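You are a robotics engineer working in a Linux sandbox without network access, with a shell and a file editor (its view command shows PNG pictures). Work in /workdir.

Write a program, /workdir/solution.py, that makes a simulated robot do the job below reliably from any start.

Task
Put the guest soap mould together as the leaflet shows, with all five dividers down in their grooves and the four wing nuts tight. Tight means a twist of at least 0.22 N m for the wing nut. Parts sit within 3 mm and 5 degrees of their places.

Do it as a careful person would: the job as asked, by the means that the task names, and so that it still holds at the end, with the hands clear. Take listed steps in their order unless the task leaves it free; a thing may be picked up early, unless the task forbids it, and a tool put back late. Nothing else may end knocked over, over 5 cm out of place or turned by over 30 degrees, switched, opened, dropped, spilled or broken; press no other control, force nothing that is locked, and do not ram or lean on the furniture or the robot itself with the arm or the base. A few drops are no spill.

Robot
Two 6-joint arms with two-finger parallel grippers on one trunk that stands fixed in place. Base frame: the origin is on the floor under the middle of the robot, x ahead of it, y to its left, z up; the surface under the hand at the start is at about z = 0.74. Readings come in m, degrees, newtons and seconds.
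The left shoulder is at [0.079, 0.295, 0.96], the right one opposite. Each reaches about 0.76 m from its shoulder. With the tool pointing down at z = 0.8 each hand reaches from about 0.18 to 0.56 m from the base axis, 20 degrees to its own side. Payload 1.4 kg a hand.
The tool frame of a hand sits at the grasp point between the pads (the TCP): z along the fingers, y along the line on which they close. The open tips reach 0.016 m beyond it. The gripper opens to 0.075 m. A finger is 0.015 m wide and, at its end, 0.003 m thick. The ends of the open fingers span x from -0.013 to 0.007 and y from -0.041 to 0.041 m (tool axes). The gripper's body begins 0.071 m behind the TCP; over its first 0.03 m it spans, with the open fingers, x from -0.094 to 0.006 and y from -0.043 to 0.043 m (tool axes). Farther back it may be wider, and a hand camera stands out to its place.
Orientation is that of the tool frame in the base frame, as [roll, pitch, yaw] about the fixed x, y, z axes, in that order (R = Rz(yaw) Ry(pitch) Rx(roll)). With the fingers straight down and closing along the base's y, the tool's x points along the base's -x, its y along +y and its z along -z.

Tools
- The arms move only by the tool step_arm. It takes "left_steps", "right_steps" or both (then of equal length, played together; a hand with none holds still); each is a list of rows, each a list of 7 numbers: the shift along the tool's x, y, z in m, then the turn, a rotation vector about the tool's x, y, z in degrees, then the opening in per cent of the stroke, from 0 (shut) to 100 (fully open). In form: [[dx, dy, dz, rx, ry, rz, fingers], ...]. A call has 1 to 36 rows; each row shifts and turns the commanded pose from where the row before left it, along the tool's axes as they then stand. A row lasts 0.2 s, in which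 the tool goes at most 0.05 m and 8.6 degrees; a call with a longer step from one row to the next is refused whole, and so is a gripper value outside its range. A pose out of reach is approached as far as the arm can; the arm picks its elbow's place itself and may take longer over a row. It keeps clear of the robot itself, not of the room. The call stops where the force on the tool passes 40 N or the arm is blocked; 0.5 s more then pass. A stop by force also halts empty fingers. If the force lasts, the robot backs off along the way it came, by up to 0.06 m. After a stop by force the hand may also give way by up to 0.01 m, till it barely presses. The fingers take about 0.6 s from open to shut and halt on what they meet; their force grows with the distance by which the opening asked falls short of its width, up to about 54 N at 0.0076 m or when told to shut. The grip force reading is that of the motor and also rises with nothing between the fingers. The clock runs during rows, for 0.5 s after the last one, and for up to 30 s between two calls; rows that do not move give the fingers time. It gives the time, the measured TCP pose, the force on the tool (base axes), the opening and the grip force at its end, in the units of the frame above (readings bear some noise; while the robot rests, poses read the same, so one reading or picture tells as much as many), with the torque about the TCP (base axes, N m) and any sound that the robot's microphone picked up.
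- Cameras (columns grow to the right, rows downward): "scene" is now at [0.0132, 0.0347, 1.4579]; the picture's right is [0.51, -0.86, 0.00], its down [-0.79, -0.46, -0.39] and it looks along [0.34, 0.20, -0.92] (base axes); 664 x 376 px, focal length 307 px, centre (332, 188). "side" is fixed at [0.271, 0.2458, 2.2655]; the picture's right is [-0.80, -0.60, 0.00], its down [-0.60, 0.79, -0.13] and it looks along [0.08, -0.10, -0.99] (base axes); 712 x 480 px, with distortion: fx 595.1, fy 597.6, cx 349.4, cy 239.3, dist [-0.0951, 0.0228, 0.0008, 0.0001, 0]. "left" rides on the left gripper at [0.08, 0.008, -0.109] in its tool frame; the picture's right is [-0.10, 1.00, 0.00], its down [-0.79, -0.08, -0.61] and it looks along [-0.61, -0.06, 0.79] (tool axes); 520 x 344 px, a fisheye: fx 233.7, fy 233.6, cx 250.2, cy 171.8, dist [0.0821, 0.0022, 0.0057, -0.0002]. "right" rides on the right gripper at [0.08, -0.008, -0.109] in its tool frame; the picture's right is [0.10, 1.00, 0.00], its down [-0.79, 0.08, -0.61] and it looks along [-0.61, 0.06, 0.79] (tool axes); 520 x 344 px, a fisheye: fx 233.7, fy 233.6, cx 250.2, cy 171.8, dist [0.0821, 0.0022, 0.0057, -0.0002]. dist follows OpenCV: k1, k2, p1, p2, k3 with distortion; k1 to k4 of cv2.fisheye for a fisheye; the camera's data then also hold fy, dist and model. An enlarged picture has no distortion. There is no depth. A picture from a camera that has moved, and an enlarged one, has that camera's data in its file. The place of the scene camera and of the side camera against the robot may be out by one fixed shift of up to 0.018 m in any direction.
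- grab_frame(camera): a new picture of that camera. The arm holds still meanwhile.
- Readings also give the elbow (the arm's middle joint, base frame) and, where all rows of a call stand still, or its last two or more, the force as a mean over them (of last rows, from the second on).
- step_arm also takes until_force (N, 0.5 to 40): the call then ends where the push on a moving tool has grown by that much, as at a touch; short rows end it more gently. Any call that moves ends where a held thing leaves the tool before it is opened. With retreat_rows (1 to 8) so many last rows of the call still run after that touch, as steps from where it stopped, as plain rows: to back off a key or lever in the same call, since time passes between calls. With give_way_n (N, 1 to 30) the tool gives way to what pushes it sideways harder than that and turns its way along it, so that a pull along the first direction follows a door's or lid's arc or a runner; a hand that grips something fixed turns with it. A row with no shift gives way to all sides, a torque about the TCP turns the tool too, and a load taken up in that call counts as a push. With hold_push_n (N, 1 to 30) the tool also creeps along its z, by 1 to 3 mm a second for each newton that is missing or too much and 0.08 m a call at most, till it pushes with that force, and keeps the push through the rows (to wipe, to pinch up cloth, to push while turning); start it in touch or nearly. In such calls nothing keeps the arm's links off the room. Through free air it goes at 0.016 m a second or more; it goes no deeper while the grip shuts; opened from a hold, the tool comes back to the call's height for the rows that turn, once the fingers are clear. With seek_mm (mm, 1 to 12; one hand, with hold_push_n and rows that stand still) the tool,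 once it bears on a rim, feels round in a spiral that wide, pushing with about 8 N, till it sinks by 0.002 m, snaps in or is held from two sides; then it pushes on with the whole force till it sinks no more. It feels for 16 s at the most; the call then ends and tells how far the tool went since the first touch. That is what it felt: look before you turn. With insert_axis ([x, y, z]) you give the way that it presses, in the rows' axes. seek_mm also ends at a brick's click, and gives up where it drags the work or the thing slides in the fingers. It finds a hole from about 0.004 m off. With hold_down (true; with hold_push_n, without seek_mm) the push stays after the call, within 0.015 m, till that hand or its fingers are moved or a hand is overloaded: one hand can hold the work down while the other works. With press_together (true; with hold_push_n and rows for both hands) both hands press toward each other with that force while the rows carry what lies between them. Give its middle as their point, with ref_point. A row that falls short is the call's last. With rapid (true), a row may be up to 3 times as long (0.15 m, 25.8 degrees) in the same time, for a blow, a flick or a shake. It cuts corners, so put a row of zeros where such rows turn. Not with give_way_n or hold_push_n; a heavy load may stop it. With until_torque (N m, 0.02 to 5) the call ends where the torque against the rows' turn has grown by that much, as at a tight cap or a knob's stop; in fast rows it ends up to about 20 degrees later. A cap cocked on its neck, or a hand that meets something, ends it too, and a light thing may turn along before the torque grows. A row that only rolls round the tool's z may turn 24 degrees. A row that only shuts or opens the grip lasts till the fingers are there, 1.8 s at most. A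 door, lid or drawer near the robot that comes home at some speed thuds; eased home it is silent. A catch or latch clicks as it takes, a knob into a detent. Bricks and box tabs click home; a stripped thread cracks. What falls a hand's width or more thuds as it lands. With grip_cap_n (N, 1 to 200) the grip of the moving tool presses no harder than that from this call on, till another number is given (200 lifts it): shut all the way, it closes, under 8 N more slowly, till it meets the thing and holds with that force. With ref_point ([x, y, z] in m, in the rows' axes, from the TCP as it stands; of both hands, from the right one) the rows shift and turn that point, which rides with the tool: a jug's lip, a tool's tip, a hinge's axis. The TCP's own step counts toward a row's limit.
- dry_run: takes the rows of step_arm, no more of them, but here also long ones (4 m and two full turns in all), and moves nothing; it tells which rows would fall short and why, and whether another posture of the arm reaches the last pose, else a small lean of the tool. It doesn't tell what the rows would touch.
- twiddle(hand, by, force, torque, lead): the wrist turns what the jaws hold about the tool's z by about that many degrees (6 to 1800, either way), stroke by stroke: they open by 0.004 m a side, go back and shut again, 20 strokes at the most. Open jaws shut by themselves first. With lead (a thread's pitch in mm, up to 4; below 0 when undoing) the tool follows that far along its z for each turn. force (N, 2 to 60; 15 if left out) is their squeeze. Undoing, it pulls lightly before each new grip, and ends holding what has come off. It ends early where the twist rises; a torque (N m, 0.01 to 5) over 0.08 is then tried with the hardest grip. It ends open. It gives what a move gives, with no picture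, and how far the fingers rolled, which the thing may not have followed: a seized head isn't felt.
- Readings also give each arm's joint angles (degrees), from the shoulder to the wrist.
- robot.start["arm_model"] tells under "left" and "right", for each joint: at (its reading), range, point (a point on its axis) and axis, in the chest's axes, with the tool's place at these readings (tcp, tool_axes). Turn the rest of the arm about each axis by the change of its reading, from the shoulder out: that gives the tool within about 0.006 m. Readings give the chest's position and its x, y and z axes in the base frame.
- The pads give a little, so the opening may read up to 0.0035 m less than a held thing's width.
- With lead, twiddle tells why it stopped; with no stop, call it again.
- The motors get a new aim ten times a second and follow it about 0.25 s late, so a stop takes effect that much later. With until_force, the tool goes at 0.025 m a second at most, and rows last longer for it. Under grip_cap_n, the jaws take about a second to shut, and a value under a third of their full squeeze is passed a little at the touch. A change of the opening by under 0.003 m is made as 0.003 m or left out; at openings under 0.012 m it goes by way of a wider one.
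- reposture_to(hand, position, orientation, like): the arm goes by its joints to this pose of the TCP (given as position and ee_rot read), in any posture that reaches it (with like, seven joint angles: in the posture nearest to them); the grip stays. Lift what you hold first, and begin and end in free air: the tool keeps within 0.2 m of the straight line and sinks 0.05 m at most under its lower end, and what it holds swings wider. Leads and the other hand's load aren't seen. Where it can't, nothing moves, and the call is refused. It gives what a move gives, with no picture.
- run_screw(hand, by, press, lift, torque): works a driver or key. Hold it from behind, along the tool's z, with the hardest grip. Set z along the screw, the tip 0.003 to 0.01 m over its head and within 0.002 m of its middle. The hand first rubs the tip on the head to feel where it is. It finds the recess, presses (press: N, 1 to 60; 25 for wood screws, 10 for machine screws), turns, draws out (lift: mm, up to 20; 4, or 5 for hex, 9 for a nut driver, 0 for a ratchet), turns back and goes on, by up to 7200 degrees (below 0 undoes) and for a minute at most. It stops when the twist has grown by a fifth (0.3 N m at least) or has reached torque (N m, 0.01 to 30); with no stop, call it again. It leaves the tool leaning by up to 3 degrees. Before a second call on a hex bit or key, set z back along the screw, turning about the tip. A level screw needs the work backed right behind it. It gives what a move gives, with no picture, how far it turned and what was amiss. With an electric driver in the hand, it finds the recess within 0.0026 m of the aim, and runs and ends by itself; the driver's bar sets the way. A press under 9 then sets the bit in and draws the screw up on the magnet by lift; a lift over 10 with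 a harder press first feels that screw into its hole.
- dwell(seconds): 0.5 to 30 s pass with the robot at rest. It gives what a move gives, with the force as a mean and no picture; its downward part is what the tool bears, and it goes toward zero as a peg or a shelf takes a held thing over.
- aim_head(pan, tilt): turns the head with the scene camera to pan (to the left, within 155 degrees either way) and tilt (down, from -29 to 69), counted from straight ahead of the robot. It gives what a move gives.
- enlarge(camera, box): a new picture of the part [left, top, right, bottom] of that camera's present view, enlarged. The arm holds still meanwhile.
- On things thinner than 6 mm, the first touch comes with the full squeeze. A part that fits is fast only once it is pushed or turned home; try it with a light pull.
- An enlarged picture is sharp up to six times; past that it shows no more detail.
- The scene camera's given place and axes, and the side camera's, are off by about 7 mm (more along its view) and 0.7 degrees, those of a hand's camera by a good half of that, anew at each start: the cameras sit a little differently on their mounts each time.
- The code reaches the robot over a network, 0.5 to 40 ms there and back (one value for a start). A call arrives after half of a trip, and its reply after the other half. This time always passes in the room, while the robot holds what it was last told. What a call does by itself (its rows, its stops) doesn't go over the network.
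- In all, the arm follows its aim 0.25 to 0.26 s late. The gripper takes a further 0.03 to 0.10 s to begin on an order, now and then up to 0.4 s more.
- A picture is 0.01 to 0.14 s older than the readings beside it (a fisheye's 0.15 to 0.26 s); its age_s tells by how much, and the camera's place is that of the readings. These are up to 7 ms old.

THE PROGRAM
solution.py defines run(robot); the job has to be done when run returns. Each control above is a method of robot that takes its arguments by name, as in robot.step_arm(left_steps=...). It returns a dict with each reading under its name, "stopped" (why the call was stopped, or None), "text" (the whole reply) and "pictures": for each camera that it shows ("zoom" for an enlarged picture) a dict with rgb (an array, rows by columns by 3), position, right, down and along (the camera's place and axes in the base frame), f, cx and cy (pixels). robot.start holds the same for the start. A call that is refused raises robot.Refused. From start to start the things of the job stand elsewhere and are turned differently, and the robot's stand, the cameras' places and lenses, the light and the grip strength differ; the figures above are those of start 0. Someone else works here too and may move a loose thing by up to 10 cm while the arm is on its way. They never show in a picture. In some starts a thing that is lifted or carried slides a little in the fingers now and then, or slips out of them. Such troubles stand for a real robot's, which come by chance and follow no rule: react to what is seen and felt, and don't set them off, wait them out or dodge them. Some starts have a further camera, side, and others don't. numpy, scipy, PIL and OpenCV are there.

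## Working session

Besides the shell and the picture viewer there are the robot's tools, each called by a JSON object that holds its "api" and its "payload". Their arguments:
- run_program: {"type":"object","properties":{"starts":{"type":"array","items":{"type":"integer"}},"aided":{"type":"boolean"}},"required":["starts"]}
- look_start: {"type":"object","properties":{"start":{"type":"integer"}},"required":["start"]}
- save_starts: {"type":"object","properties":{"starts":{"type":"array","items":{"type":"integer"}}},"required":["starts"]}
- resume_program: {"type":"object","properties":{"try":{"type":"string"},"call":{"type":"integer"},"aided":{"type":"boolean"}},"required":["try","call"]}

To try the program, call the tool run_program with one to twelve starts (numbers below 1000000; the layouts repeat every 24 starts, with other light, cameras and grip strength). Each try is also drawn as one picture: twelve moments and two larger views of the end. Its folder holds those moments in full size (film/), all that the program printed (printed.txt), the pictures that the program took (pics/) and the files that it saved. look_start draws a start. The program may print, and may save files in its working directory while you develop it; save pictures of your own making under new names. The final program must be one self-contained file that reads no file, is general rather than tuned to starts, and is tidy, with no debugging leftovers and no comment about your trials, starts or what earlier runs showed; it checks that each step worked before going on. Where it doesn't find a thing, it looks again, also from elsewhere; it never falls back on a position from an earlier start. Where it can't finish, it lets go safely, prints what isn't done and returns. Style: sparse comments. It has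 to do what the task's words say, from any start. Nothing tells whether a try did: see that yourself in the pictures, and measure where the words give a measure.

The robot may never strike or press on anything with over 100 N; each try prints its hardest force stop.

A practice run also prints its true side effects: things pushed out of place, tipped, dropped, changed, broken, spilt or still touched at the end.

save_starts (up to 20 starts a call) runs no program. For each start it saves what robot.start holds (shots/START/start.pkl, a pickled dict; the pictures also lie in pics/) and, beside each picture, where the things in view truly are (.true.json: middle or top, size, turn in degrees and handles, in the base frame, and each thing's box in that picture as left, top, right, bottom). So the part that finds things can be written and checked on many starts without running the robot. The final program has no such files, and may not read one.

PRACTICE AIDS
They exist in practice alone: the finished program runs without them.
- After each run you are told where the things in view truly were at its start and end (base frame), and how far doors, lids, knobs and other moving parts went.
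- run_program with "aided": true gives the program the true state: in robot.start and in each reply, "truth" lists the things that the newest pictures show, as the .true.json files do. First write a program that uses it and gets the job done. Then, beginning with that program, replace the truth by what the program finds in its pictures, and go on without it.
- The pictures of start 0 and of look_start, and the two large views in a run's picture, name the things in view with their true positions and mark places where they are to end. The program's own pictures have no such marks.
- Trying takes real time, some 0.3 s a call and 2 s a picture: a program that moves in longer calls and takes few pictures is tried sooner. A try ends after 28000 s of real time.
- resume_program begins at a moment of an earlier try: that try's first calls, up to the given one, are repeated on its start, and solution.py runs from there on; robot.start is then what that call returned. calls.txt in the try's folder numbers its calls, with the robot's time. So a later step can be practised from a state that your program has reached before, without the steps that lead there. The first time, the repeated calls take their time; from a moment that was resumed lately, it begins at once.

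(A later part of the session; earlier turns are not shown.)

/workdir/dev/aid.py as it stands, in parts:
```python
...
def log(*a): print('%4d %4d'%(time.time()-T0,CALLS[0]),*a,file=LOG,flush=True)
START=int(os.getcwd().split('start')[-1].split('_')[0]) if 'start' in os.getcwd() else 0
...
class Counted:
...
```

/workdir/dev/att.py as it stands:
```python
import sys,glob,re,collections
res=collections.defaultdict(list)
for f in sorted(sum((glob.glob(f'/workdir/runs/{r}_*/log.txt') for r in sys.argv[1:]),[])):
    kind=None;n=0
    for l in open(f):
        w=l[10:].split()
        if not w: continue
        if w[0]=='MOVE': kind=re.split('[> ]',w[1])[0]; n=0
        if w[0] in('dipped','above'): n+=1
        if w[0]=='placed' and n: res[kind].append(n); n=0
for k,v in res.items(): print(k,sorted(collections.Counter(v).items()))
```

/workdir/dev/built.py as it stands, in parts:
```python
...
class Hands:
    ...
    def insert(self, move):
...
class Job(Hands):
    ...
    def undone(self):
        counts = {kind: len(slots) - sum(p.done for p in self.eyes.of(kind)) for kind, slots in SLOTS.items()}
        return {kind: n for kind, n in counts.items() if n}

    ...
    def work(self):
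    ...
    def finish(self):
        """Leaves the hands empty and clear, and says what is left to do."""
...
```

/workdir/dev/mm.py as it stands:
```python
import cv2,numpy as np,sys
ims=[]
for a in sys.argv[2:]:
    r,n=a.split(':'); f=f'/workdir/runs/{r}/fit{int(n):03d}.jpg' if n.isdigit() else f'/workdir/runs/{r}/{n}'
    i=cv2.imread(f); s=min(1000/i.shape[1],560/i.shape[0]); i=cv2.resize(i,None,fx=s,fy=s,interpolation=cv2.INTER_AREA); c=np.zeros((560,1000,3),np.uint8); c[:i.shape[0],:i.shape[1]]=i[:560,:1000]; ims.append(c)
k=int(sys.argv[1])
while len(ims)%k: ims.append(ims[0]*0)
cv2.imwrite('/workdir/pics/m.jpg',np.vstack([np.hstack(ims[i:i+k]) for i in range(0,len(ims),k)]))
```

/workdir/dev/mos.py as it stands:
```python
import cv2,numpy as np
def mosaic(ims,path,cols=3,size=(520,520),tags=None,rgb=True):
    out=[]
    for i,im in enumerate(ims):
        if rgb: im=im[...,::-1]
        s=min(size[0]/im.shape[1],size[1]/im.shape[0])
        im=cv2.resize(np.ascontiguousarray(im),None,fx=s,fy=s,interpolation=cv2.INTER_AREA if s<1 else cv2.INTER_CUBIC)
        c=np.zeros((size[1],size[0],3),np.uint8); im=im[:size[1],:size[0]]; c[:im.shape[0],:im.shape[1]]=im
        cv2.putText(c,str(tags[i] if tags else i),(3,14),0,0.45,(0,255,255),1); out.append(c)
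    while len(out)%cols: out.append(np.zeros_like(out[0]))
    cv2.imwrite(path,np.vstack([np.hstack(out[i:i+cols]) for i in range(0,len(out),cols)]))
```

View /workdir/runs/037_start96/film.png

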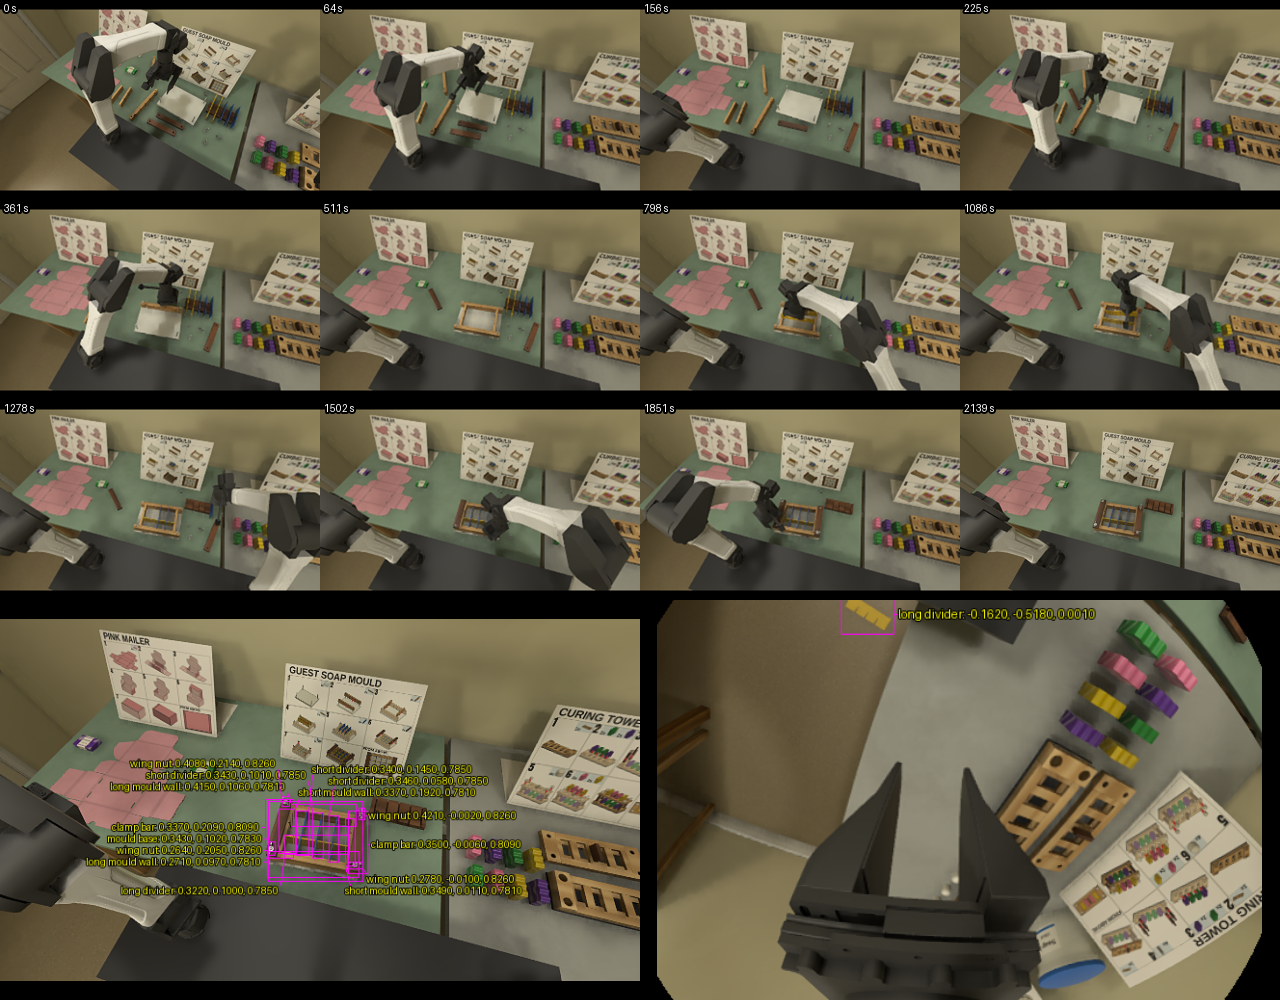

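```bash
cd /workdir; cat runs/037_start96/printed.txt | head; ls runs/037_start96/pics | wc -l; grep -n "aim_head\|reposture" runs/037_start96/calls.txt | head; ls runs/037_start96/pics | grep -v json | tr '\n' ' ' | cut -c1-3000
```

```text
442
2:2 4.6 s aim_head
000_left.png 000_right.png 000_scene.png 000_side.png 003_scene.png 004_zoom.png 005_zoom.png 006_zoom.png 007_zoom.png 008_zoom.png 009_zoom.png 010_zoom.png 011_zoom.png 012_zoom.png 016_right.png 017_zoom.png 018_zoom.png 019_right.png 023_right.png 027_right.png 033_left.png 034_zoom.png 035_zoom.png 036_left.png 040_left.png 044_left.png 050_right.png 053_right.png 062_right.png 063_zoom.png 075_left.png 080_scene.png 081_zoom.png 082_zoom.png 083_zoom.png 084_zoom.png 085_zoom.png 086_zoom.png 087_zoom.png 088_zoom.png 089_zoom.png 093_left.png 096_left.png 1002_left.png 1012_left.png 1027_left.png 1028_zoom.png 103_left.png 104_zoom.png 113_left.png 124_left.png 128_left.png 139_left.png 143_left.png 154_left.png 158_left.png 161_left.png 167_left.png 168_zoom.png 184_left.png 187_left.png 190_left.png 197_left.png 198_zoom.png 213_left.png 216_left.png 219_left.png 226_left.png 227_zoom.png 239_left.png 242_left.png 245_left.png 252_left.png 253_zoom.png 264_left.png 269_right.png 272_right.png 275_right.png 276_zoom.png 281_right.png 282_zoom.png 298_right.png 299_zoom.png 306_right.png 307_zoom.png 330_right.png 335_left.png 338_left.png 341_left.png 342_zoom.png 346_left.png 347_zoom.png 362_left.png 363_zoom.png 376_left.png 380_right.png 383_right.png 387_right.png 388_zoom.png 393_right.png 394_zoom.png 406_right.png 407_zoom.png 420_right.png 423_right.png 426_right.png 429_right.png 430_zoom.png 434_right.png 435_zoom.png 447_right.png 448_zoom.png 456_right.png 457_zoom.png 475_right.png 476_zoom.png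 495_scene.png 496_zoom.png 497_zoom.png 498_zoom.png 499_zoom.png 500_zoom.png 501_zoom.png 502_zoom.png 503_zoom.png 504_zoom.png 507_right.png 508_zoom.png 523_right.png 524_zoom.png 541_right.png 542_zoom.png 558_right.png 559_zoom.png 578_scene.png 579_zoom.png 580_zoom.png 581_zoom.png 582_zoom.png 583_zoom.png 584_zoom.png 585_zoom.png 586_zoom.png 587_zoom.png 590_right.png 591_zoom.png 606_right.png 609_right.png 613_right.png 616_right.png 617_zoom.png 621_right.png 622_zoom.png 638_right.png 641_right.png 645_right.png 648_right.png 649_zoom.png 653_right.png 654_zoom.png 665_right.png 666_zoom.png 677_right.png 678_zoom.png 689_right.png 692_right.png 695_right.png 701_right.png 702_zoom.png 712_right.png 717_left.png 720_left.png 727_left.png 728_zoom.png 738_left.png 742_right.png 743_zoom.png 746_right.png 747_zoom.png 753_right.png 754_zoom.png 764_right.png 774_right.png 784_right.png 801_right.png 802_zoom.png 806_left.png 807_zoom.png 810_left.png 811_zoom.png 819_left.png 820_zoom.png 833_left.png 843_left.png 853_left.png 871_left.png 872_zoom.png 875_left.png 876_zoom.png 879_left.png 880_zoom.png 886_left.png 887_zoom.png 897_left.png 908_left.png 918_left.png 936_left.png 937_zoom.png 942_right.png 943_zoom.png 946_right.png 947_zoom.png 955_right.png 956_zoom.png 966_left.png 967_zoom.png 970_left.png 971_zoom.png 977_left.png 978_zoom.png 990_left.png 
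```

```bash
cd /workdir && python3 - <<'E'
import sys; sys.path.insert(0,'dev')
from mos import mosaic
import numpy as np
from PIL import Image
N=['346_left','362_left','376_left','387_right','393_right','406_right','420_right','423_right','434_right','447_right','475_right','495_scene']
mosaic([np.array(Image.open(f'runs/037_start96/pics/{n}.png').convert('RGB')) for n in N],'pics/m.jpg',cols=3,size=(520,344),tags=N)
E
sed -n '345,424p' runs/037_start96/calls.txt | awk '{printf "%s:%s:%s ",$1,$2,substr($4,1,4)}'
```

```text
345:738.5:grab 346:741.2:step 347:743.8:step 348:745.2:step 349:745.2:grab 350:745.3:enla 351:746.9:step 352:754.8:step 353:757.4:step 354:757.4:grab 355:757.5:enla 356:761.0:step 357:763.7:step 358:770.6:step 359:771.8:step 360:774.3:step 361:775.7:step 362:778.3:step 363:779.2:step 364:780.8:step 365:782.2:step 366:784.7:step 367:784.8:grab 368:784.8:enla 369:788.2:step 370:790.8:step 371:797.6:step 372:798.7:step 373:800.1:step 374:801.3:step 375:803.9:step 376:804.8:step 377:806.1:step 378:807.9:step 379:808.9:step 380:808.9:grab 381:817.6:step 382:818.5:step 383:818.6:grab 384:821.3:step 385:822.3:step 386:822.3:grab 387:824.5:step 388:825.9:step 389:825.9:grab 390:826.0:enla 391:827.8:step 392:832.1:step 393:834.6:step 394:834.7:grab 395:834.7:enla 396:838.2:step 397:840.8:step 398:843.4:step 399:848.3:step 400:850.9:step 401:857.6:step 402:862.4:step 403:863.4:step 404:864.8:step 405:867.4:step 406:867.4:grab 407:867.4:enla 408:871.5:step 409:876.4:step 410:878.2:step 411:879.1:step 412:879.9:step 413:882.1:step 414:884.7:step 415:884.7:grab 416:884.8:enla 417:889.0:step 418:891.6:step 419:894.1:step 420:896.7:step 421:901.6:step 422:908.4:step 423:909.5:step 424:912.1:step 
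```

View /workdir/pics/m.jpg

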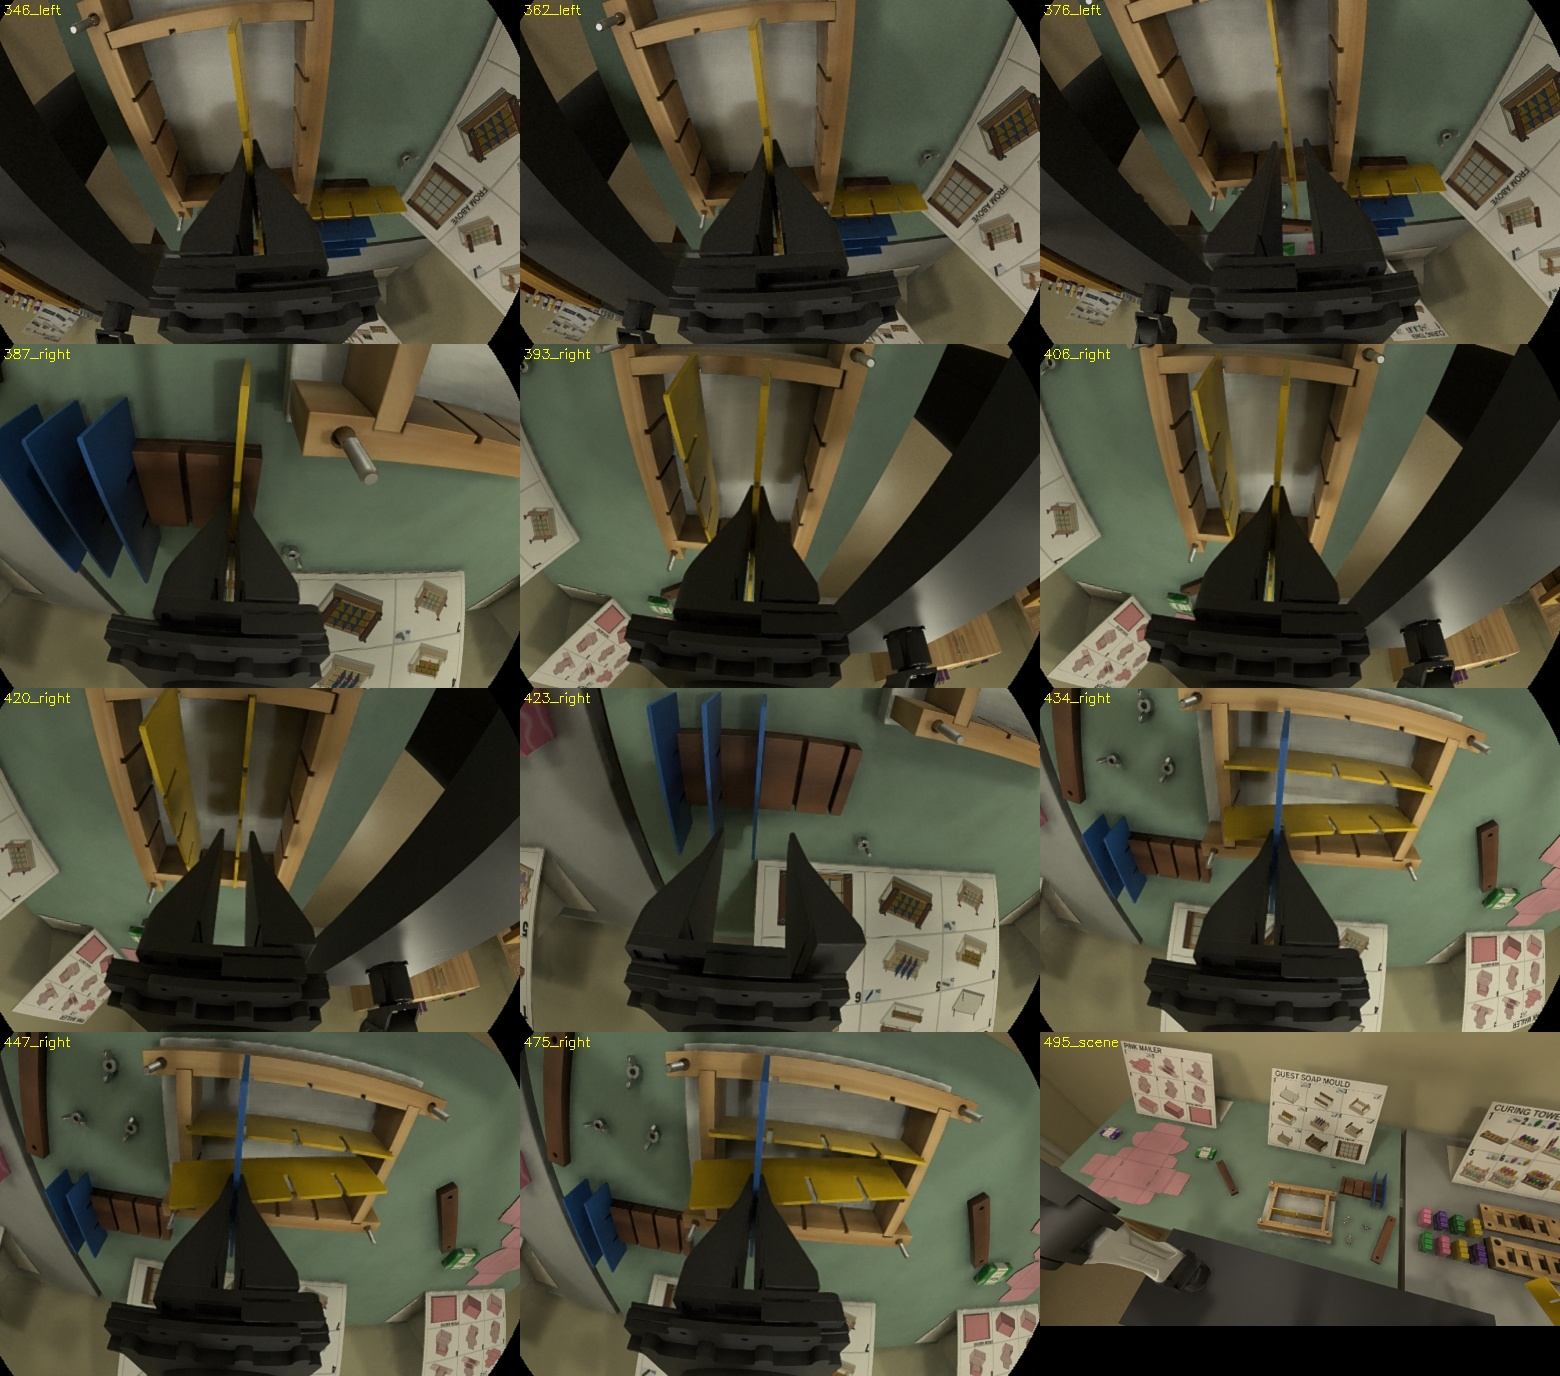

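```bash
cd /workdir && cat > solution.py <<'E'
exec(open('/workdir/dev/aid.py').read())
_step=Job.step
def step(self):
    kind=next(iter(self.undone()))
    if kind=='bar' or (START==96 and kind=='blue' and self.move and self.move.arm.held): raise SystemExit
    _step(self)
Job.step=step
def run(robot):
    job=Job(Counted(robot)); job.PATIENCE=6
    try: job.work(); job.finish()
    except SystemExit: pass
    except Exception: log(traceback.format_exc())
    log('END',job.undone())
E
```

```text
(no output)
```

{"api": "run_program", "payload": {"starts": [96,104,106,107], "aided": true}}

```text
start 96: the program ran to its end; ended at 844 s after 393 calls; force stops 0; side effects: gm cross0 is still touched; picture: runs/038_start96/film.png
truly, at the start (base frame, m): mould base middle [0.442, 0.121, 0.783], turned -95.0 degrees; long mould wall middle [0.577, 0.408, 0.761], turned 26.0 degrees; short mould wall middle [0.306, 0.439, 0.761], turned -172.0 degrees; clamp bar middle [0.252, 0.156, 0.747], turned -87.0 degrees; long mould wall middle [0.32, 0.311, 0.761], turned 173.0 degrees; short mould wall middle [0.288, 0.5, 0.761], turned 3.0 degrees; clamp bar middle [0.307, 0.13, 0.747], turned -89.0 degrees; long divider middle [0.501, -0.039, 0.771], turned -1.0 degrees; long divider middle [0.5, -0.074, 0.771], turned -1.0 degrees; short divider middle [0.5, -0.109, 0.771], turned -1.0 degrees; short divider middle [0.499, -0.144, 0.771], turned -1.0 degrees; short divider middle [0.499, -0.179, 0.771], turned -1.0 degrees; wing nut middle [0.361, -0.067, 0.749], turned 155.0 degrees; wing nut middle [0.355, -0.139, 0.749], turned -99.0 degrees; wing nut middle [0.581, 0.019, 0.749], turned -132.0 degrees; wing nut middle [0.294, -0.086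, 0.749], turned -4.0 degrees
truly, at the end (base frame, m): mould base middle [0.341, 0.101, 0.783], turned -83.0 degrees; long mould wall middle [0.269, 0.093, 0.781], turned -83.0 degrees; short mould wall middle [0.329, 0.192, 0.781], turned -173.0 degrees; clamp bar middle [0.33, -0.2, 0.747], turned 164.0 degrees; long mould wall middle [0.413, 0.11, 0.781], turned 97.0 degrees; short mould wall middle [0.354, 0.011, 0.781], turned 7.0 degrees; clamp bar middle [0.574, 0.338, 0.747], turned 30.0 degrees; long divider middle [0.363, 0.103, 0.806], turned 98.0 degrees; long divider middle [0.34, 0.102, 0.782], turned 127.0 degrees; short divider middle [0.12, -0.511, 0.987], turned -71.0 degrees; short divider middle [0.499, -0.146, 0.771], turned -1.0 degrees; short divider middle [0.499, -0.181, 0.771], turned -1.0 degrees; wing nut middle [0.361, -0.067, 0.749], turned 155.0 degrees; wing nut middle [0.355, -0.139, 0.749], turned -99.0 degrees; wing nut middle [0.581, 0.019, 0.749], turned -132.0 degrees; wing nut middle [0.294, -0.086, 0.749], turned -4.0 degrees

start 104: the program ran to its end; ended at 1016 s after 475 calls; force stops 0; side effects: none; picture: runs/038_start104/film.png
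truly, at the start (base frame, m): mould base middle [0.576, 0.012, 0.783], turned -88.0 degrees; long mould wall middle [0.554, 0.212, 0.761], turned -179.0 degrees; short mould wall middle [0.342, 0.342, 0.761], turned -81.0 degrees; clamp bar middle [0.348, 0.036, 0.747], turned -88.0 degrees; long mould wall middle [0.538, 0.265, 0.761], turned 180.0 degrees; short mould wall middle [0.52, 0.366, 0.761], turned -117.0 degrees; clamp bar middle [0.428, 0.02, 0.747], turned -88.0 degrees; long divider middle [0.578, -0.149, 0.771], turned 2.0 degrees; long divider middle [0.579, -0.184, 0.771], turned 2.0 degrees; short divider middle [0.581, -0.219, 0.771], turned 2.0 degrees; short divider middle [0.582, -0.254, 0.771], turned 2.0 degrees; short divider middle [0.584, -0.289, 0.771], turned 2.0 degrees; wing nut middle [0.354, -0.263, 0.749], turned -68.0 degrees; wing nut middle [0.427, -0.261, 0.749], turned 31.0 degrees; wing nut middle [0.459, -0.158, 0.749], turned -93.0 degrees; wing nut middle [0.351, -0.15, 0.749], turned -91.0 degrees
truly, at the end (base frame, m): mould base middle [0.378, 0.013, 0.783], turned -88.0 degrees; long mould wall middle [0.451, 0.015, 0.781], turned 92.0 degrees; short mould wall middle [0.381, -0.078, 0.781], turned 2.0 degrees; clamp bar middle [0.404, -0.312, 0.747], turned 180.0 degrees; long mould wall middle [0.305, 0.01, 0.781], turned -88.0 degrees; short mould wall middle [0.375, 0.104, 0.781], turned -178.0 degrees; clamp bar middle [0.405, 0.405, 0.747], turned -44.0 degrees; long divider middle [0.399, 0.013, 0.785], turned 92.0 degrees; long divider middle [0.356, 0.012, 0.785], turned 92.0 degrees; short divider middle [0.38, -0.03, 0.785], turned 2.0 degrees; short divider middle [0.376, 0.055, 0.785], turned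 2.0 degrees; short divider middle [0.378, 0.013, 0.785], turned 2.0 degrees; wing nut middle [0.354, -0.263, 0.749], turned -68.0 degrees; wing nut middle [0.427, -0.261, 0.749], turned 31.0 degrees; wing nut middle [0.438, -0.192, 0.749], turned -90.0 degrees; wing nut middle [0.336, -0.232, 0.749], turned -179.0 degrees

start 106: the program ran to its end; ended at 988 s after 464 calls; force stops 0; side effects: none; picture: runs/038_start106/film.png
truly, at the start (base frame, m): mould base middle [0.499, 0.115, 0.783], turned -88.0 degrees; long mould wall middle [0.479, 0.307, 0.761], turned 177.0 degrees; short mould wall middle [0.339, 0.491, 0.761], turned -152.0 degrees; clamp bar middle [0.302, 0.162, 0.747], turned -93.0 degrees; long mould wall middle [0.499, 0.355, 0.761], turned 178.0 degrees; short mould wall middle [0.499, 0.444, 0.761], turned -172.0 degrees; clamp bar middle [0.361, 0.103, 0.747], turned -93.0 degrees; long divider middle [0.54, -0.066, 0.771], turned 3.0 degrees; long divider middle [0.542, -0.101, 0.771], turned 3.0 degrees; short divider middle [0.543, -0.136, 0.771], turned 3.0 degrees; short divider middle [0.545, -0.171, 0.771], turned 3.0 degrees; short divider middle [0.547, -0.206, 0.771], turned 3.0 degrees; wing nut middle [0.249, 0.142, 0.749], turned 110.0 degrees; wing nut middle [0.377, -0.107, 0.749], turned -135.0 degrees; wing nut middle [0.636, 0.063, 0.749], turned -97.0 degrees; wing nut middle [0.379, -0.044, 0.749], turned 168.0 degrees
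truly, at the end (base frame, m): mould base middle [0.375, 0.073, 0.783], turned -101.0 degrees; long mould wall middle [0.304, 0.087, 0.781], turned -101.0 degrees; short mould wall middle [0.393, 0.163, 0.781], turned 169.0 degrees; clamp bar middle [0.293, 0.33, 0.747], turned 76.0 degrees; long mould wall middle [0.446, 0.061, 0.781], turned 79.0 degrees; short mould wall middle [0.359, -0.016, 0.781], turned -11.0 degrees; clamp bar middle [0.329, -0.149, 0.747], turned 150.0 degrees; long divider middle [0.354, 0.078, 0.785], turned 79.0 degrees; long divider middle [0.397, 0.07, 0.785], turned 79.0 degrees; short divider middle [0.376, 0.073, 0.785], turned -11.0 degrees; short divider middle [0.384, 0.117, 0.785], turned -11.0 degrees; short divider middle [0.368, 0.031, 0.785], turned -11.0 degrees; wing nut middle [0.366, 0.419, 0.749], turned -58.0 degrees; wing nut middle [0.377, -0.107, 0.749], turned -135.0 degrees; wing nut middle [0.636, 0.063, 0.749], turned -97.0 degrees; wing nut middle [0.281, -0.196, 0.749], turned 120.0 degrees

start 107: the program ran to its end; ended at 899 s after 439 calls; force stops 0; side effects: none; picture: runs/038_start107/film.png
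truly, at the start (base frame, m): mould base middle [0.515, 0.081, 0.783], turned -86.0 degrees; long mould wall middle [0.42, 0.254, 0.761], turned 7.0 degrees; short mould wall middle [0.369, 0.366, 0.761], turned 123.0 degrees; clamp bar middle [0.264, 0.07, 0.747], turned -90.0 degrees; long mould wall middle [0.621, 0.32, 0.761], turned -179.0 degrees; short mould wall middle [0.547, 0.36, 0.761], turned -174.0 degrees; clamp bar middle [0.37, -0.005, 0.747], turned -103.0 degrees; long divider middle [0.528, -0.104, 0.771], turned 5.0 degrees; long divider middle [0.531, -0.138, 0.771], turned 5.0 degrees; short divider middle [0.534, -0.173, 0.771], turned 5.0 degrees; short divider middle [0.537, -0.208, 0.771], turned 5.0 degrees; short divider middle [0.54, -0.243, 0.771], turned 5.0 degrees; wing nut middle [0.311, -0.245, 0.749], turned 24.0 degrees; wing nut middle [0.307, -0.094, 0.749], turned -111.0 degrees; wing nut middle [0.319, -0.181, 0.749], turned 55.0 degrees; wing nut middle [0.366, -0.265, 0.749], turned -172.0 degrees
truly, at the end (base frame, m): mould base middle [0.347, 0.078, 0.783], turned -85.0 degrees; long mould wall middle [0.275, 0.073, 0.781], turned -85.0 degrees; short mould wall middle [0.356, -0.012, 0.781], turned 5.0 degrees; clamp bar middle [0.382, -0.189, 0.747], turned 121.0 degrees; long mould wall middle [0.419, 0.084, 0.781], turned 95.0 degrees; short mould wall middle [0.339, 0.169, 0.781], turned -176.0 degrees; clamp bar middle [0.263, -0.176, 0.747], turned -89.0 degrees; long divider middle [0.326, 0.077, 0.785], turned 95.0 degrees; long divider middle [0.368, 0.08, 0.785], turned 95.0 degrees; short divider middle [0.343, 0.122, 0.785], turned 4.0 degrees; short divider middle [0.347, 0.078, 0.785], turned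 5.0 degrees; short divider middle [0.351, 0.035, 0.785], turned 5.0 degrees; wing nut middle [0.311, -0.245, 0.749], turned 24.0 degrees; wing nut middle [0.307, -0.094, 0.749], turned -111.0 degrees; wing nut middle [0.319, -0.181, 0.749], turned 55.0 degrees; wing nut middle [0.366, -0.265, 0.749], turned -172.0 degrees
```

```bash
cd /workdir; python3 dev/att.py 038; awk '/MOVE short/{k=1} k' runs/038_start96/log.txt | grep -v "held change\|reach\|checkpoint" | cut -c6-190 | head -110
```

```text
long [(1, 8)]
short [(1, 8)]
yellow [(1, 6), (2, 2)]
blue [(1, 7), (2, 2)]
 184 MOVE short>1 l c0.3 dx-12 l-10
 187   . fit31 l [-0.2 -1.3 -0.4  0.3  0.   0. ] lo:0.63/55 sh:0.94/111 sh:0.83/96 ba:1.00/25
 187   confirm short 0.83/96 across 0.66/19
 190   . fit32 l [ 0.   0.6  0.3  0.1 -0.  -0.1] lo:0.66/44 sh:0.96/118 sh:0.85/111 ba:1.00/35
 190   confirm short 0.85/111 across 0.77/36
 193 took short [-1.46 -0.   -0.31  0.   -0.23 -0.  ] width 0.0113 54.9
 198   . fit33 l [-0.1  0.3  0.3  0.1  0.1 -0.1] ba:0.98/148 lo:0.83/166 lo:0.56/84 sh:0.89/81 ba:0.98/55 ye:0.63/46 ye:0.58/80
 198   study [0. 0. 0.] across 0.92/33
 198   TRUE-model short before [ 0.5 -0.7  1.1  2.2  1.3  5.   5.1] after [ 0.4 -0.8  0.6  1.6  1.   5.   5. ]
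 198   confirm base 0.80/398 across 0.87/134
 199   dipped [-9.95  0.95  0.38 30.83 49.34] [-1.9 -0.1 -0.3]
 200   lowered [ 1.25 -0.95 -0.67 32.66 33.33] [ 2.2 -0.7 -0.9]
 201   down [-1.32 -0.05 -0.19 21.43 22.12] [0.4 0.1 0. ]
 202   down [-0.61 -0.73 -0.7   5.37  5.61] [-0.8  0.8  0.5]
 204   down [ 0.29 -0.68 -1.25  0.17 -0.07] [-0.9  0.3  0.6]
 209   . fit34 l [ 0.1 -0.1  0.  -0.   0.1 -0. ] ba:0.98/90 lo:0.69/72 lo:0.52/85 sh:0.62/33 ba:0.88/14 ye:0.63/45 ye:0.56/74
 209   . fit35 l [ 0. -0. -0.  0.  0. -0.] ba:0.99/90 lo:0.66/68 lo:0.52/87 sh:0.64/34 ba:0.88/14 ye:0.60/48 ye:0.57/75
 209   placed short [-0.32  0.86 -0.15  0.39 -0.17 -0.3 ] [-0.35  0.05] 0.64/34 across 0.81/34
 209   TRUE-placed [ 1.3 -0.4  1.1  1.5  1.2  0.   0.5]
 209 MOVE short>0 l c1.6 dx-12 l0
 212   . fit36 l [-0.2 -0.  -0.2  0.  -0.  -0.1] lo:0.74/31 sh:0.83/116
 212   confirm short 0.83/116 across 0.86/48
 215   . fit37 l [ 0.3 -0.2  0.   0.1  0.  -0. ] lo:0.85/28 sh:0.94/135
 215   confirm short 0.94/135 across 0.87/52
 217 took short [ 0.48 -0.    1.73  0.    0.04 -0.  ] width 0.0113 53.8
 222   . fit38 l [ 0.2 -0.4  0.9  0.2 -0.   0. ] ba:0.99/97 lo:0.84/156 lo:0.65/93 sh:0.89/99 sh:0.56/45 ba:0.98/143 ra:0.53/9 ye:0.92/36 ye:0.75/56 bl:0.63/39 bl:0.59/37 bl:0.67/74
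 222   study [0. 1. 0.] across 0.92/46
 222   TRUE-model short before [-0.1  0.4  1.9  2.4  1.9  5.   4.9] after [-0.2  0.6  1.3  1.2  1.9  5.   4.4]
 222   confirm base 0.77/391 across 0.88/91
 223   dipped [-7.97 -0.76 -0.45 33.36 51.48] [-4.3  2.1 -0.2]
 224   shaken [-10.72   0.66   0.58  30.27  49.73] [ 0.1  0.8 -0.3]
 225   lowered [ 1.81 -0.15 -0.18 30.41 31.79] [ 3.7 -1.3 -0.3]
 226   down [ 1.34 -0.78 -0.87 22.11 22.16] [ 1.4 -0.6 -0.7]
 227   down [ 0.62 -0.1  -0.14  9.05  9.01] [-0.8  0.2  1. ]
 229   down [ 0.95 -0.49 -0.41  0.32  0.07] [-0.8  0.8  0.3]
 234   . fit39 l [-0.   0.3  0.9  0.1 -0.1 -0. ] ba:1.00/36 lo:0.77/84 lo:0.60/82 sh:0.79/44 sh:0.46/36 ba:0.98/109 ye:0.92/33 ye:0.84/63 bl:0.57/33 bl:0.58/39 bl:0.84/89
 234   . fit40 l [ 0. -0.  0. -0. -0. -0.] ba:1.00/36 lo:0.76/83 lo:0.62/81 sh:0.78/43 sh:0.49/35 ba:0.98/109 ye:0.92/33 ye:0.84/63 bl:0.57/33 bl:0.58/39 bl:0.84/89
 234   placed short [ 1.18  0.15 -0.6  -0.05  0.48 -0.34] [-0.04 -1.16] 0.78/43 across 0.86/30
 234   TRUE-placed [0.6 0.  1.6 1.9 0.8 0.  0.5]
 234 MOVE yellow>1 r c0.0 dx14 l-10
 238   . fit41 r [-0.8  0.8 -2.2 -0.1 -0.2 -0. ] ba:0.74/23 lo:0.92/110 ra:0.95/86 ye:0.78/79 ye:0.99/166 bl:0.91/77 bl:0.85/101 bl:0.90/112
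 238   confirm yellow 0.99/166 across 0.88/86
 241   . fit42 r [-0.3 -0.1 -0.6  0.  -0.   0. ] ba:0.66/23 lo:0.92/88 ra:0.81/44 ye:0.80/79 ye:0.98/208 bl:0.84/73 bl:0.81/79 bl:0.88/99
 241   confirm yellow 0.98/208 across 0.91/87
 243 took yellow [-0.55 -0.    1.01  0.    0.05 -0.  ] width 0.0023 53.8
 245   reference [-0.87 -0.05  1.49  0.08 -0.67  0.06]
 250   SLID [  3.55   0.   -17.64  -0.   -12.    -0.  ]
 250   . fit43 r [-0.3  0.5  1.8 -0.   0.  -0.1] lo:0.43/96 lo:0.79/162 sh:0.66/68 ye:0.90/106
 250   study [  3.55 -17.64 -12.  ] across 0.54/30
 250   TRUE-model yellow before [ 0.5  0.9 -0.7 -2.  -0.5  5.   4.3] after [ 3.5  1.4 16.4 18.1 14.3  5.   6.2]
 250   confirm base 0.61/334 across 0.86/36
 251   dipped [-11.25  -1.19  -0.73  32.89  50.41] [-2.2 -3.2 -1. ]
 252   shaken [-10.5    0.17   0.67  28.17  46.94] [ 2.5  3.2 -0.1]
 253   lowered [ 1.82  0.82  0.82 27.96 28.83] [1.4 4.5 0.2]
 254   down [-2.05  0.78  0.8  13.46 14.03] [ 0.8  3.7 -1.1]
 256   down [-3.75 -1.78 -1.63  8.05  8.25] [0.2 2.5 4.6]
 258   down [-3.74 -1.69 -1.53  8.06  8.26] [-2.1 -1.8  3.2]
 260   down [-3.6  -2.22 -2.07  7.8   7.88] [-0.1 -0.2  5.1]
 266   . fit44 r [-0.7 -0.5  0.8  0.1 -0.1  0.1] lo:0.51/108 lo:0.76/166 sh:0.76/102 ye:0.90/115
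 266   study [0. 0. 0.] across 0.60/32
 266   TRUE-model yellow before [ 2.2  1.  15.8 -0.7 31.  15.   3.6] after [ 2.   0.9 15.3  1.  28.  15.   5.1]
 266   confirm base 0.67/377 across 0.80/35
 267   dipped [-14.17   1.2    1.74  29.07  49.08] [ 0.2 -0.8  0.3]
 268   lowered [ 2.9   0.45  0.54 29.12 29.96] [1.9 2.4 0.7]
 269   down [-0.38  0.15  0.08 16.76 16.39] [ 0.5  3.1 -0.5]
 271   down [-1.03 -1.61 -1.53 10.73  9.79] [-0.2  1.2  4. ]
 273   down [-1.82 -2.14 -1.98 10.18  9.57] [ 0.  -0.9  4.3]
 275   down [-1.98 -1.83 -1.95 10.27  9.36] [-1.4 -0.3  3.8]
 280   . fit45 r [-0.3  0.7  1.1 -0.1  0.1 -0. ] lo:0.40/68 lo:0.74/148 sh:0.57/34 ye:0.76/118
 280   . fit46 r [-0.   0.   0.1  0.   0.  -0. ] lo:0.40/68 lo:0.74/148 sh:0.57/34 ye:0.76/114
 280   placed yellow [ 0.05 -0.51  0.31  0.71 -0.13  1.18] [0.09 0.52] 0.76/114 across 0.61/37
 280   TRUE-placed [-1.2  1.8 20.5  0.7 41.3 14.   0.7]
 280 MOVE yellow>0 r c0.2 dx14 l-18
 283   . fit47 r [-1.5 -0.4 -0.6 -0.2 -0.1  0.2] lo:0.82/110 ra:0.95/82 ye:1.00/210 bl:0.91/113 bl:0.54/49 bl:0.76/81
 283   confirm yellow 1.00/210 across 0.99/89
 286   . fit48 r [-0.1  0.1 -0.3 -0.   0.  -0. ] ba:0.94/17 lo:0.83/100 ra:0.95/74 ye:0.98/232 bl:0.89/86 bl:0.58/46 bl:0.76/75
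 286   confirm yellow 0.98/232 across 0.93/108
 288 took yellow [ 0.29 -0.   -0.46 -0.   -0.23  0.  ] width 0.0023 53.8
 290   reference [-0.02 -0.01  1.48 -0.06 -0.9   0.03]
 295   . fit49 r [-0.8  2.   0.2 -0.3 -0.2 -0.1] lo:0.76/172 lo:0.18/24 sh:0.66/86 ye:0.88/104 ye:0.95/41
 295   study [0. 0. 0.] across 0.62/51
 295   TRUE-model yellow before [ 1.2  1.8 -0.9 -1.6 -0.1 10.   9.5] after [ 1.5  2.1 -1.4 -1.6 -0.9 10.  10.6]
 295   confirm base 0.59/325 across 0.49/37
 296   dipped [-19.52  41.49  37.43  43.35  68.04] [-7.5 -3.9  6. ]
 297   shaken [-19.65  41.08  37.35  43.63  68.35] [-3.9 -0.9  8.9]
 298   lowered [-4.85 40.03 30.22 34.47 43.25] [-2.5  2.   6. ]
 299   swept [-4.81 39.37 29.42 35.01 42.2 ] [-4.7 -0.2  7.7]
 304   SLID [  3.97   0.   -19.84   0.    -4.    -0.  ]
 304   . fit50 r [ 1.3 -1.2  1.6  0.4  0.1 -0.1] lo:0.74/163 lo:0.69/135 sh:0.79/65 sh:0.50/10 ye:0.59/77 ye:0.03/5
 304   study [  3.97 -19.84  -4.  ] across 0.42/30
 304   TRUE-model yellow before [ 0.2  0.4  0.7 -0.2  1.5  5.   4. ] after [-3.2  0.7 20.4 15.2 25.7  5.   1.2]
 304   confirm base 0.56/378 across 0.81/42
 305   dipped [-9.16 -2.71 -3.91 30.21 49.29] [-2.5 -1.7 -0.9]
 306   shaken [-11.57  -0.43  -1.7   23.85  44.87] [ 1.5  1.7 -0.4]
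 307   lowered [ 5.9  -0.87 -2.01 29.86 30.02] [ 1.7  1.8 -0.1]
 308   down [ 1.55 -0.62 -1.62 19.84 19.21] [1.6 3.6 0.2]
 310   down [ 3.98  0.28 -0.49 12.34  9.77] [-1.1 -1.4  0.5]
 312   down [ 4.75 -0.35 -0.68 10.62  7.15] [-1.9 -1.4  2.8]
 314   down [ 4.45 -0.38 -0.49  5.46  2.63] [-0.7 -1.2  3.9]
 319   . fit51 r [ 0.1  0.3  1.7  0.2  0.1 -0.1] lo:0.69/145 lo:0.68/117 sh:0.95/20 sh:0.58/19 ye:0.48/61 ye:0.03/4
 319   . fit52 r [-0.   0.   0.1  0.  -0.  -0. ] lo:0.69/141 lo:0.70/119 sh:0.90/19 sh:0.58/19 ye:0.48/61 ye:0.03/4
 319   placed yellow [ 0.08 -1.59 -0.38  0.52 -0.14 -0.19] [-0.6  -0.16] 0.48/61 across 0.33/29
 319   TRUE-placed [-0.7  1.6 23.2 13.5 32.9  7.   0.6]
 319 MOVE blue>1 r c1.1 dx0 l-10
 322   . fit53 r [-0.   0.3 -1.6 -0.2  0.  -0. ] ba:0.43/13 lo:0.88/61 ra:0.96/113 bl:0.97/99 bl:0.92/77 bl:0.87/99
 322   confirm blue 0.97/99 across 1.00/36
 325   . fit54 r [-0.1 -0.4 -0.6 -0.  -0.   0. ] ba:0.47/17 lo:0.93/40 ra:0.97/107 bl:1.00/106 bl:0.89/85 bl:0.90/112
 325   confirm blue 1.00/106 across 1.00/22
 328 took blue [ 0.68  0.    2.54 -0.    0.01 -0.  ] width 0.002 53.7
 330   reference [ 0.24  0.07  1.49  0.05 -0.7  -0.05]
```

```bash
cd /workdir && ls -t dev | head -50 | tr '\n' ' '; grep -l "study" dev/*.py; ls runs/*/study*.pkl | wc -l; for f in runs/03[1-8]_*/log.txt; do grep -A4 "SLID" $f | grep "TRUE-model\|SLID" | awk -v f=${f:5:12} '/SLID/{sub(/.*SLID/,"");s=$0} /TRUE/{sub(/.*TRUE-model/,"");print f,s,$0}'; done | sed -E 's/ +/ /g' | cut -c1-170; python3 dev/mm.py 1 038_start96:43 038_start96:50
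```

```text
built.py tq.py att.py __pycache__ clr.py mos.py mm.py t8.py t16.py drop.py t7.py aid.py t17.py tr.sh t15.py stub.py build.py st3.py st2.py t13.py t14.py cp.py st1.py st.py t12.py fake.py t11.py t10.py t9.py exp_nut2.py sub.py an4.py exp_ins.py exp_nut.py t6.py an3.py an2.py t2.py t5.py lib.py t4.py t3.py dims.py t1.py col.py top.py kin.py an1.py dev/aid.py
dev/built.py
dev/exp_ins.py
dev/exp_nut2.py
dev/st.py
dev/st1.py
dev/st2.py
783
031_start30/ [ 3.32 0. -4.24 -0. -4. -0. ] long before [0.6 0.5 0.4 0.8 1. 0. 0.4] after [-0.5 0.2 3.8 9.5 -1. 0. 2.7]
031_start33/ [ 1.69 0. -3.34 -0. -2. -0. ] long before [ 1.9 0.2 -3.6 -5.5 -2.7 1. 0.4] after [ 1.8 -0.3 0.6 -0.1 0.4 1. 1. ]
032_start36/ [ -2.56 0. -12.64 0. 8. 0. ] yellow before [ -1.5 0.3 -6.9 -18.2 5.6 12. 4.2] after [-3.1 0.5 5.3 6.7 6.1 12. 12.5]
032_start36/ [ -8.15 -0. -12.14 -0. 12. -0. ] blue before [ -4.8 -0.3 -11.2 -23.6 1.2 17. 5.2] after [-2.2 -0.3 1.1 1.4 1.2 17. 17. ]
032_start37/ [ 1.25 0. -5.98 -0. -4. -0. ] long before [-0.9 -0.9 2.3 2.7 1.9 0. 0.7] after [-0. -1.5 6.8 11.7 2.1 0. 2.8]
032_start39/ [ 0.96 0. -6.63 -0. 2. 0. ] yellow before [-1.4 -0.1 -1.2 -3.4 0.2 5. 3.6] after [-3.2 0.1 5.2 6.9 3. 5. 6.1]
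032_start42/ [-3.36 0. -2.57 0. 18. 0. ] nut before [ 1.5 1.9 -0.4 -0.6 0.3 0. 0.3] after [ 0.3 1.9 2.9 4.2 -0.4 0. 18.1]
032_start42/ [ 0.66 0. -4.02 -0. -2. -0. ] long before [-0.2 0.5 -0.4 -1.5 0.4 2. 1.4] after [-0.2 0.3 2.2 4.1 0. 2. 2.9]
032_start42/ [-1. -0. 3. 0. 0. 0.] long before [-1.1 -0.1 3.8 3. 3.7 1. 0.8] after [ 1.3 -0.4 1.6 0.6 1.7 1. 1.1]
035_start43/ [ 1.42 0. -11.9 0. -4. -0. ] long before [-0.7 -0.2 -3.5 -4.4 -2.7 1. 0.7] after [-0.6 -0.5 7. 13.4 0.4 1. 4. ]
035_start45/ [ 0.45 0. -0.51 0. 6. 0. ] nut before [ 1.4 -0.5 0.1 0.7 0.6 0. 0.5] after [-0.7 -0.5 0.4 1.7 -0.3 0. 5.8]
035_start45/ [ -2. 0. -13. 0. 0. 0.] long before [ -2.3 0.9 -13.4 -14.4 -12.3 1. 0.5] after [ 0.3 0.7 0.1 -0.3 0.4 1. 0.9]
035_start46/ [-0.4 0. -4.42 0. -2. -0. ] long before [-0.6 0.3 -0.1 -0.1 1. 1. 0.5] after [-0.6 0.6 1.4 5.6 -1.8 1. 2.5]
035_start46/ [-0.06 0. -7.53 0. 2. 0. ] yellow before [-1.4 -0.1 3.1 0.6 4.9 6. 4. ] after [-2.7 0.2 10.4 11.6 8.9 6. 6.4]
035_start47/ [-0.16 -0. -7.53 -0. 2. -0. ] yellow before [-1.8 0.4 1. 0.3 2.8 5. 4. ] after [-3. 0.1 8.3 11. 7.2 5. 6.1]
035_start63/ [ 1. 0. -3. 0. 0. 0.] short before [-0.1 -0. 1.1 1.3 2.1 5. 5.2] after [-0.7 0.3 3.1 3.6 3.8 5. 5.5]
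035_start65/ [-1.16 0. -1.95 0. 6. 0. ] nut before [-1.1 2.1 -0.6 -0.6 0.2 1. 0.5] after [-1.8 2.1 1.1 2. 0.8 1. 6.1]
035_start65/ [-0. 0. -3. 0. 0. 0.] long before [ 0.3 1. -0. 0.6 -1. 0. 0.6] after [ 1.2 1.2 1.7 4.8 -1.9 0. 1.6]
035_start65/ [ 1. -0. -3. 0. 0. 0.] yellow before [-1.2 0.5 1.9 2.8 2.1 4. 4.3] after [-2.1 0.4 5.1 6.5 4.8 4. 4.7]
035_start65/ [-2.85 -0. -6.23 0. 4. -0. ] blue before [-4.4 -0.8 3. 0.1 6.2 8. 5.1] after [-3.7 -1.1 8.9 10.8 7.6 8. 9.3]
035_start65/ [-0.7 0. -0.49 0. 6. 0. ] nut before [-2.3 -0.5 0.2 0.2 1. 1. 0.5] after [-2. -0.5 0.7 1.5 0.4 1. 6.1]
035_start65/ [-4.3 0. -9.98 0. 12. 0. ] nut before [ 0. -0.4 1.3 0.9 0.8 0. 0.2] after [-0.4 -0.4 11.5 12.3 8.2 0. 12.4]
035_start65/ [-1.01 0. -1.25 0. 9. 0. ] nut before [ 1.7 -1.2 1.4 1.2 1.1 0. 0.4] after [-0.3 -1.2 2.4 3.2 0.1 0. 9. ]
035_start65/ [ 0.34 0. -0.43 0. 6. 0. ] nut before [ 1.5 -0.3 1.7 1.4 1.3 0. 0.1] after [ 0.1 -0.3 2.3 2.7 0.7 0. 5.7]
035_start65/ [-0.56 0. -4.8 0. 9. 0. ] nut before [ 1. -0.6 1.3 1.2 1.1 1. 0.3] after [-3.2 -0.6 5.1 6.5 3.3 1. 9.5]
035_start65/ [-0.47 0. -1.22 0. 9. 0. ] nut before [ 0.9 -0.6 1. 0.9 0.9 1. 0.2] after [-0.6 -0.6 2.2 3.2 0.2 1. 8.9]
036_start49/ [-1.68 0. -6.03 0. 2. 0. ] long before [ 0.5 0.2 -2.9 -2.9 -2.2 1. 0.6] after [ 1.7 0.3 1.5 4.3 -0.7 1. 1.9]
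036_start49/ [ 4.78 0. -9.96 -0. -10. -0. ] short before [ 2. 0.6 -9.7 -19. 1.2 15. 5.5] after [ 0.5 0.7 0.1 1.7 -0.1 15. 15.6]
036_start54/ [-0. 0. -6. 0. 0. 0.] long before [ 0.5 0.2 -5.5 -4.8 -5.1 0. 0.4] after [ 1. 0.2 -0.7 -0.1 -0.2 0. 0.4]
036_start54/ [ 0. 0. -4. 0. 0. 0.] short before [-1.7 -0.2 -3. -4.3 -0.7 7. 4.9] after [-0.7 -0.2 0.8 1.2 1.2 7. 6.5]
036_start57/ [ 0. 0. -4. 0. 0. 0.] long before [-2.5 3.6 -2.7 -2.4 -2.3 0. 0.2] after [-1.9 3.6 0.1 0.7 0.2 0. 0.4]
036_start71/ [-0.36 0. -2.98 0. -2. 0. ] long before [-1.3 0.3 -2.6 -2. -3.2 0. 0.3] after [ 0.7 0.1 0.1 0.4 -0.4 0. 0.4]
036_start71/ [-1.06 -0. -3.47 -0. 2. -0. ] yellow before [ 0.1 0.6 -5.5 -11. -0. 8. 4.1] after [ 0.7 0.8 -1.7 -3.4 -0.1 8. 6.7]
036_start75/ [ 0.68 -0. -3.03 -0. -2. -0. ] long before [-0.6 -0.4 1.4 1.8 1.9 0. 0.4] after [ 1.2 -1.2 4.1 5.8 3.3 0. 0.9]
036_start87/ [-1.02 0. -5.94 -0. 2. 0. ] yellow before [ 0.1 -0.5 1.7 2.9 -0.4 3. 3.9] after [-2.5 -0.3 7.4 11.8 2.5 3. 5.9]
038_start104 [ 0. 0. -3. 0. 0. 0.] bar before [-8.3 7.3 0.2 0.6 -0. 1. 0.8] after [-7.3 7.4 -0.4 0.7 -1.4 1. 1.1]
038_start104 [ 1.37 0. -3.46 0. 2. 0. ] short before [-1. 0.4 1.2 1. 1.5 5. 4.9] after [-2.4 0.7 3.4 5.4 1.9 5. 6.7]
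038_start104 [ -0.1 -0. -14.03 0. 4. -0. ] yellow before [-1.7 0.7 -0.7 -3.8 2.5 6. 4.4] after [-4.5 0.2 12.8 16.1 10.4 6. 8.4]
038_start104 [ -2.25 0. -15.02 0. 4. 0. ] yellow before [-5.8 1.1 -0.2 -1.4 2.9 6. 4. ] after [-6.4 0.5 14.3 19.4 11.7 6. 8.1]
038_start104 [ -0.65 -0. -10.13 0. 4. -0. ] blue before [-3.5 0.4 1.4 -1. 4.3 8. 5.4] after [-5.2 -0.1 11.1 13.5 10. 8. 9.4]
038_start96/ [ 3.55 0. -17.64 -0. -12. -0. ] yellow before [ 0.5 0.9 -0.7 -2. -0.5 5. 4.3] after [ 3.5 1.4 16.4 18.1 14.3 5. 6.2]
038_start96/ [ 3.97 0. -19.84 0. -4. -0. ] yellow before [ 0.2 0.4 0.7 -0.2 1.5 5. 4. ] after [-3.2 0.7 20.4 15.2 25.7 5. 1.2]
038_start96/ [ 2. 0. -8. 0. 0. 0.] blue before [-0.7 0. 1.7 2.2 0.9 4. 4.8] after [-2.8 -0. 9.5 10.2 8.9 4. 4.8]
```

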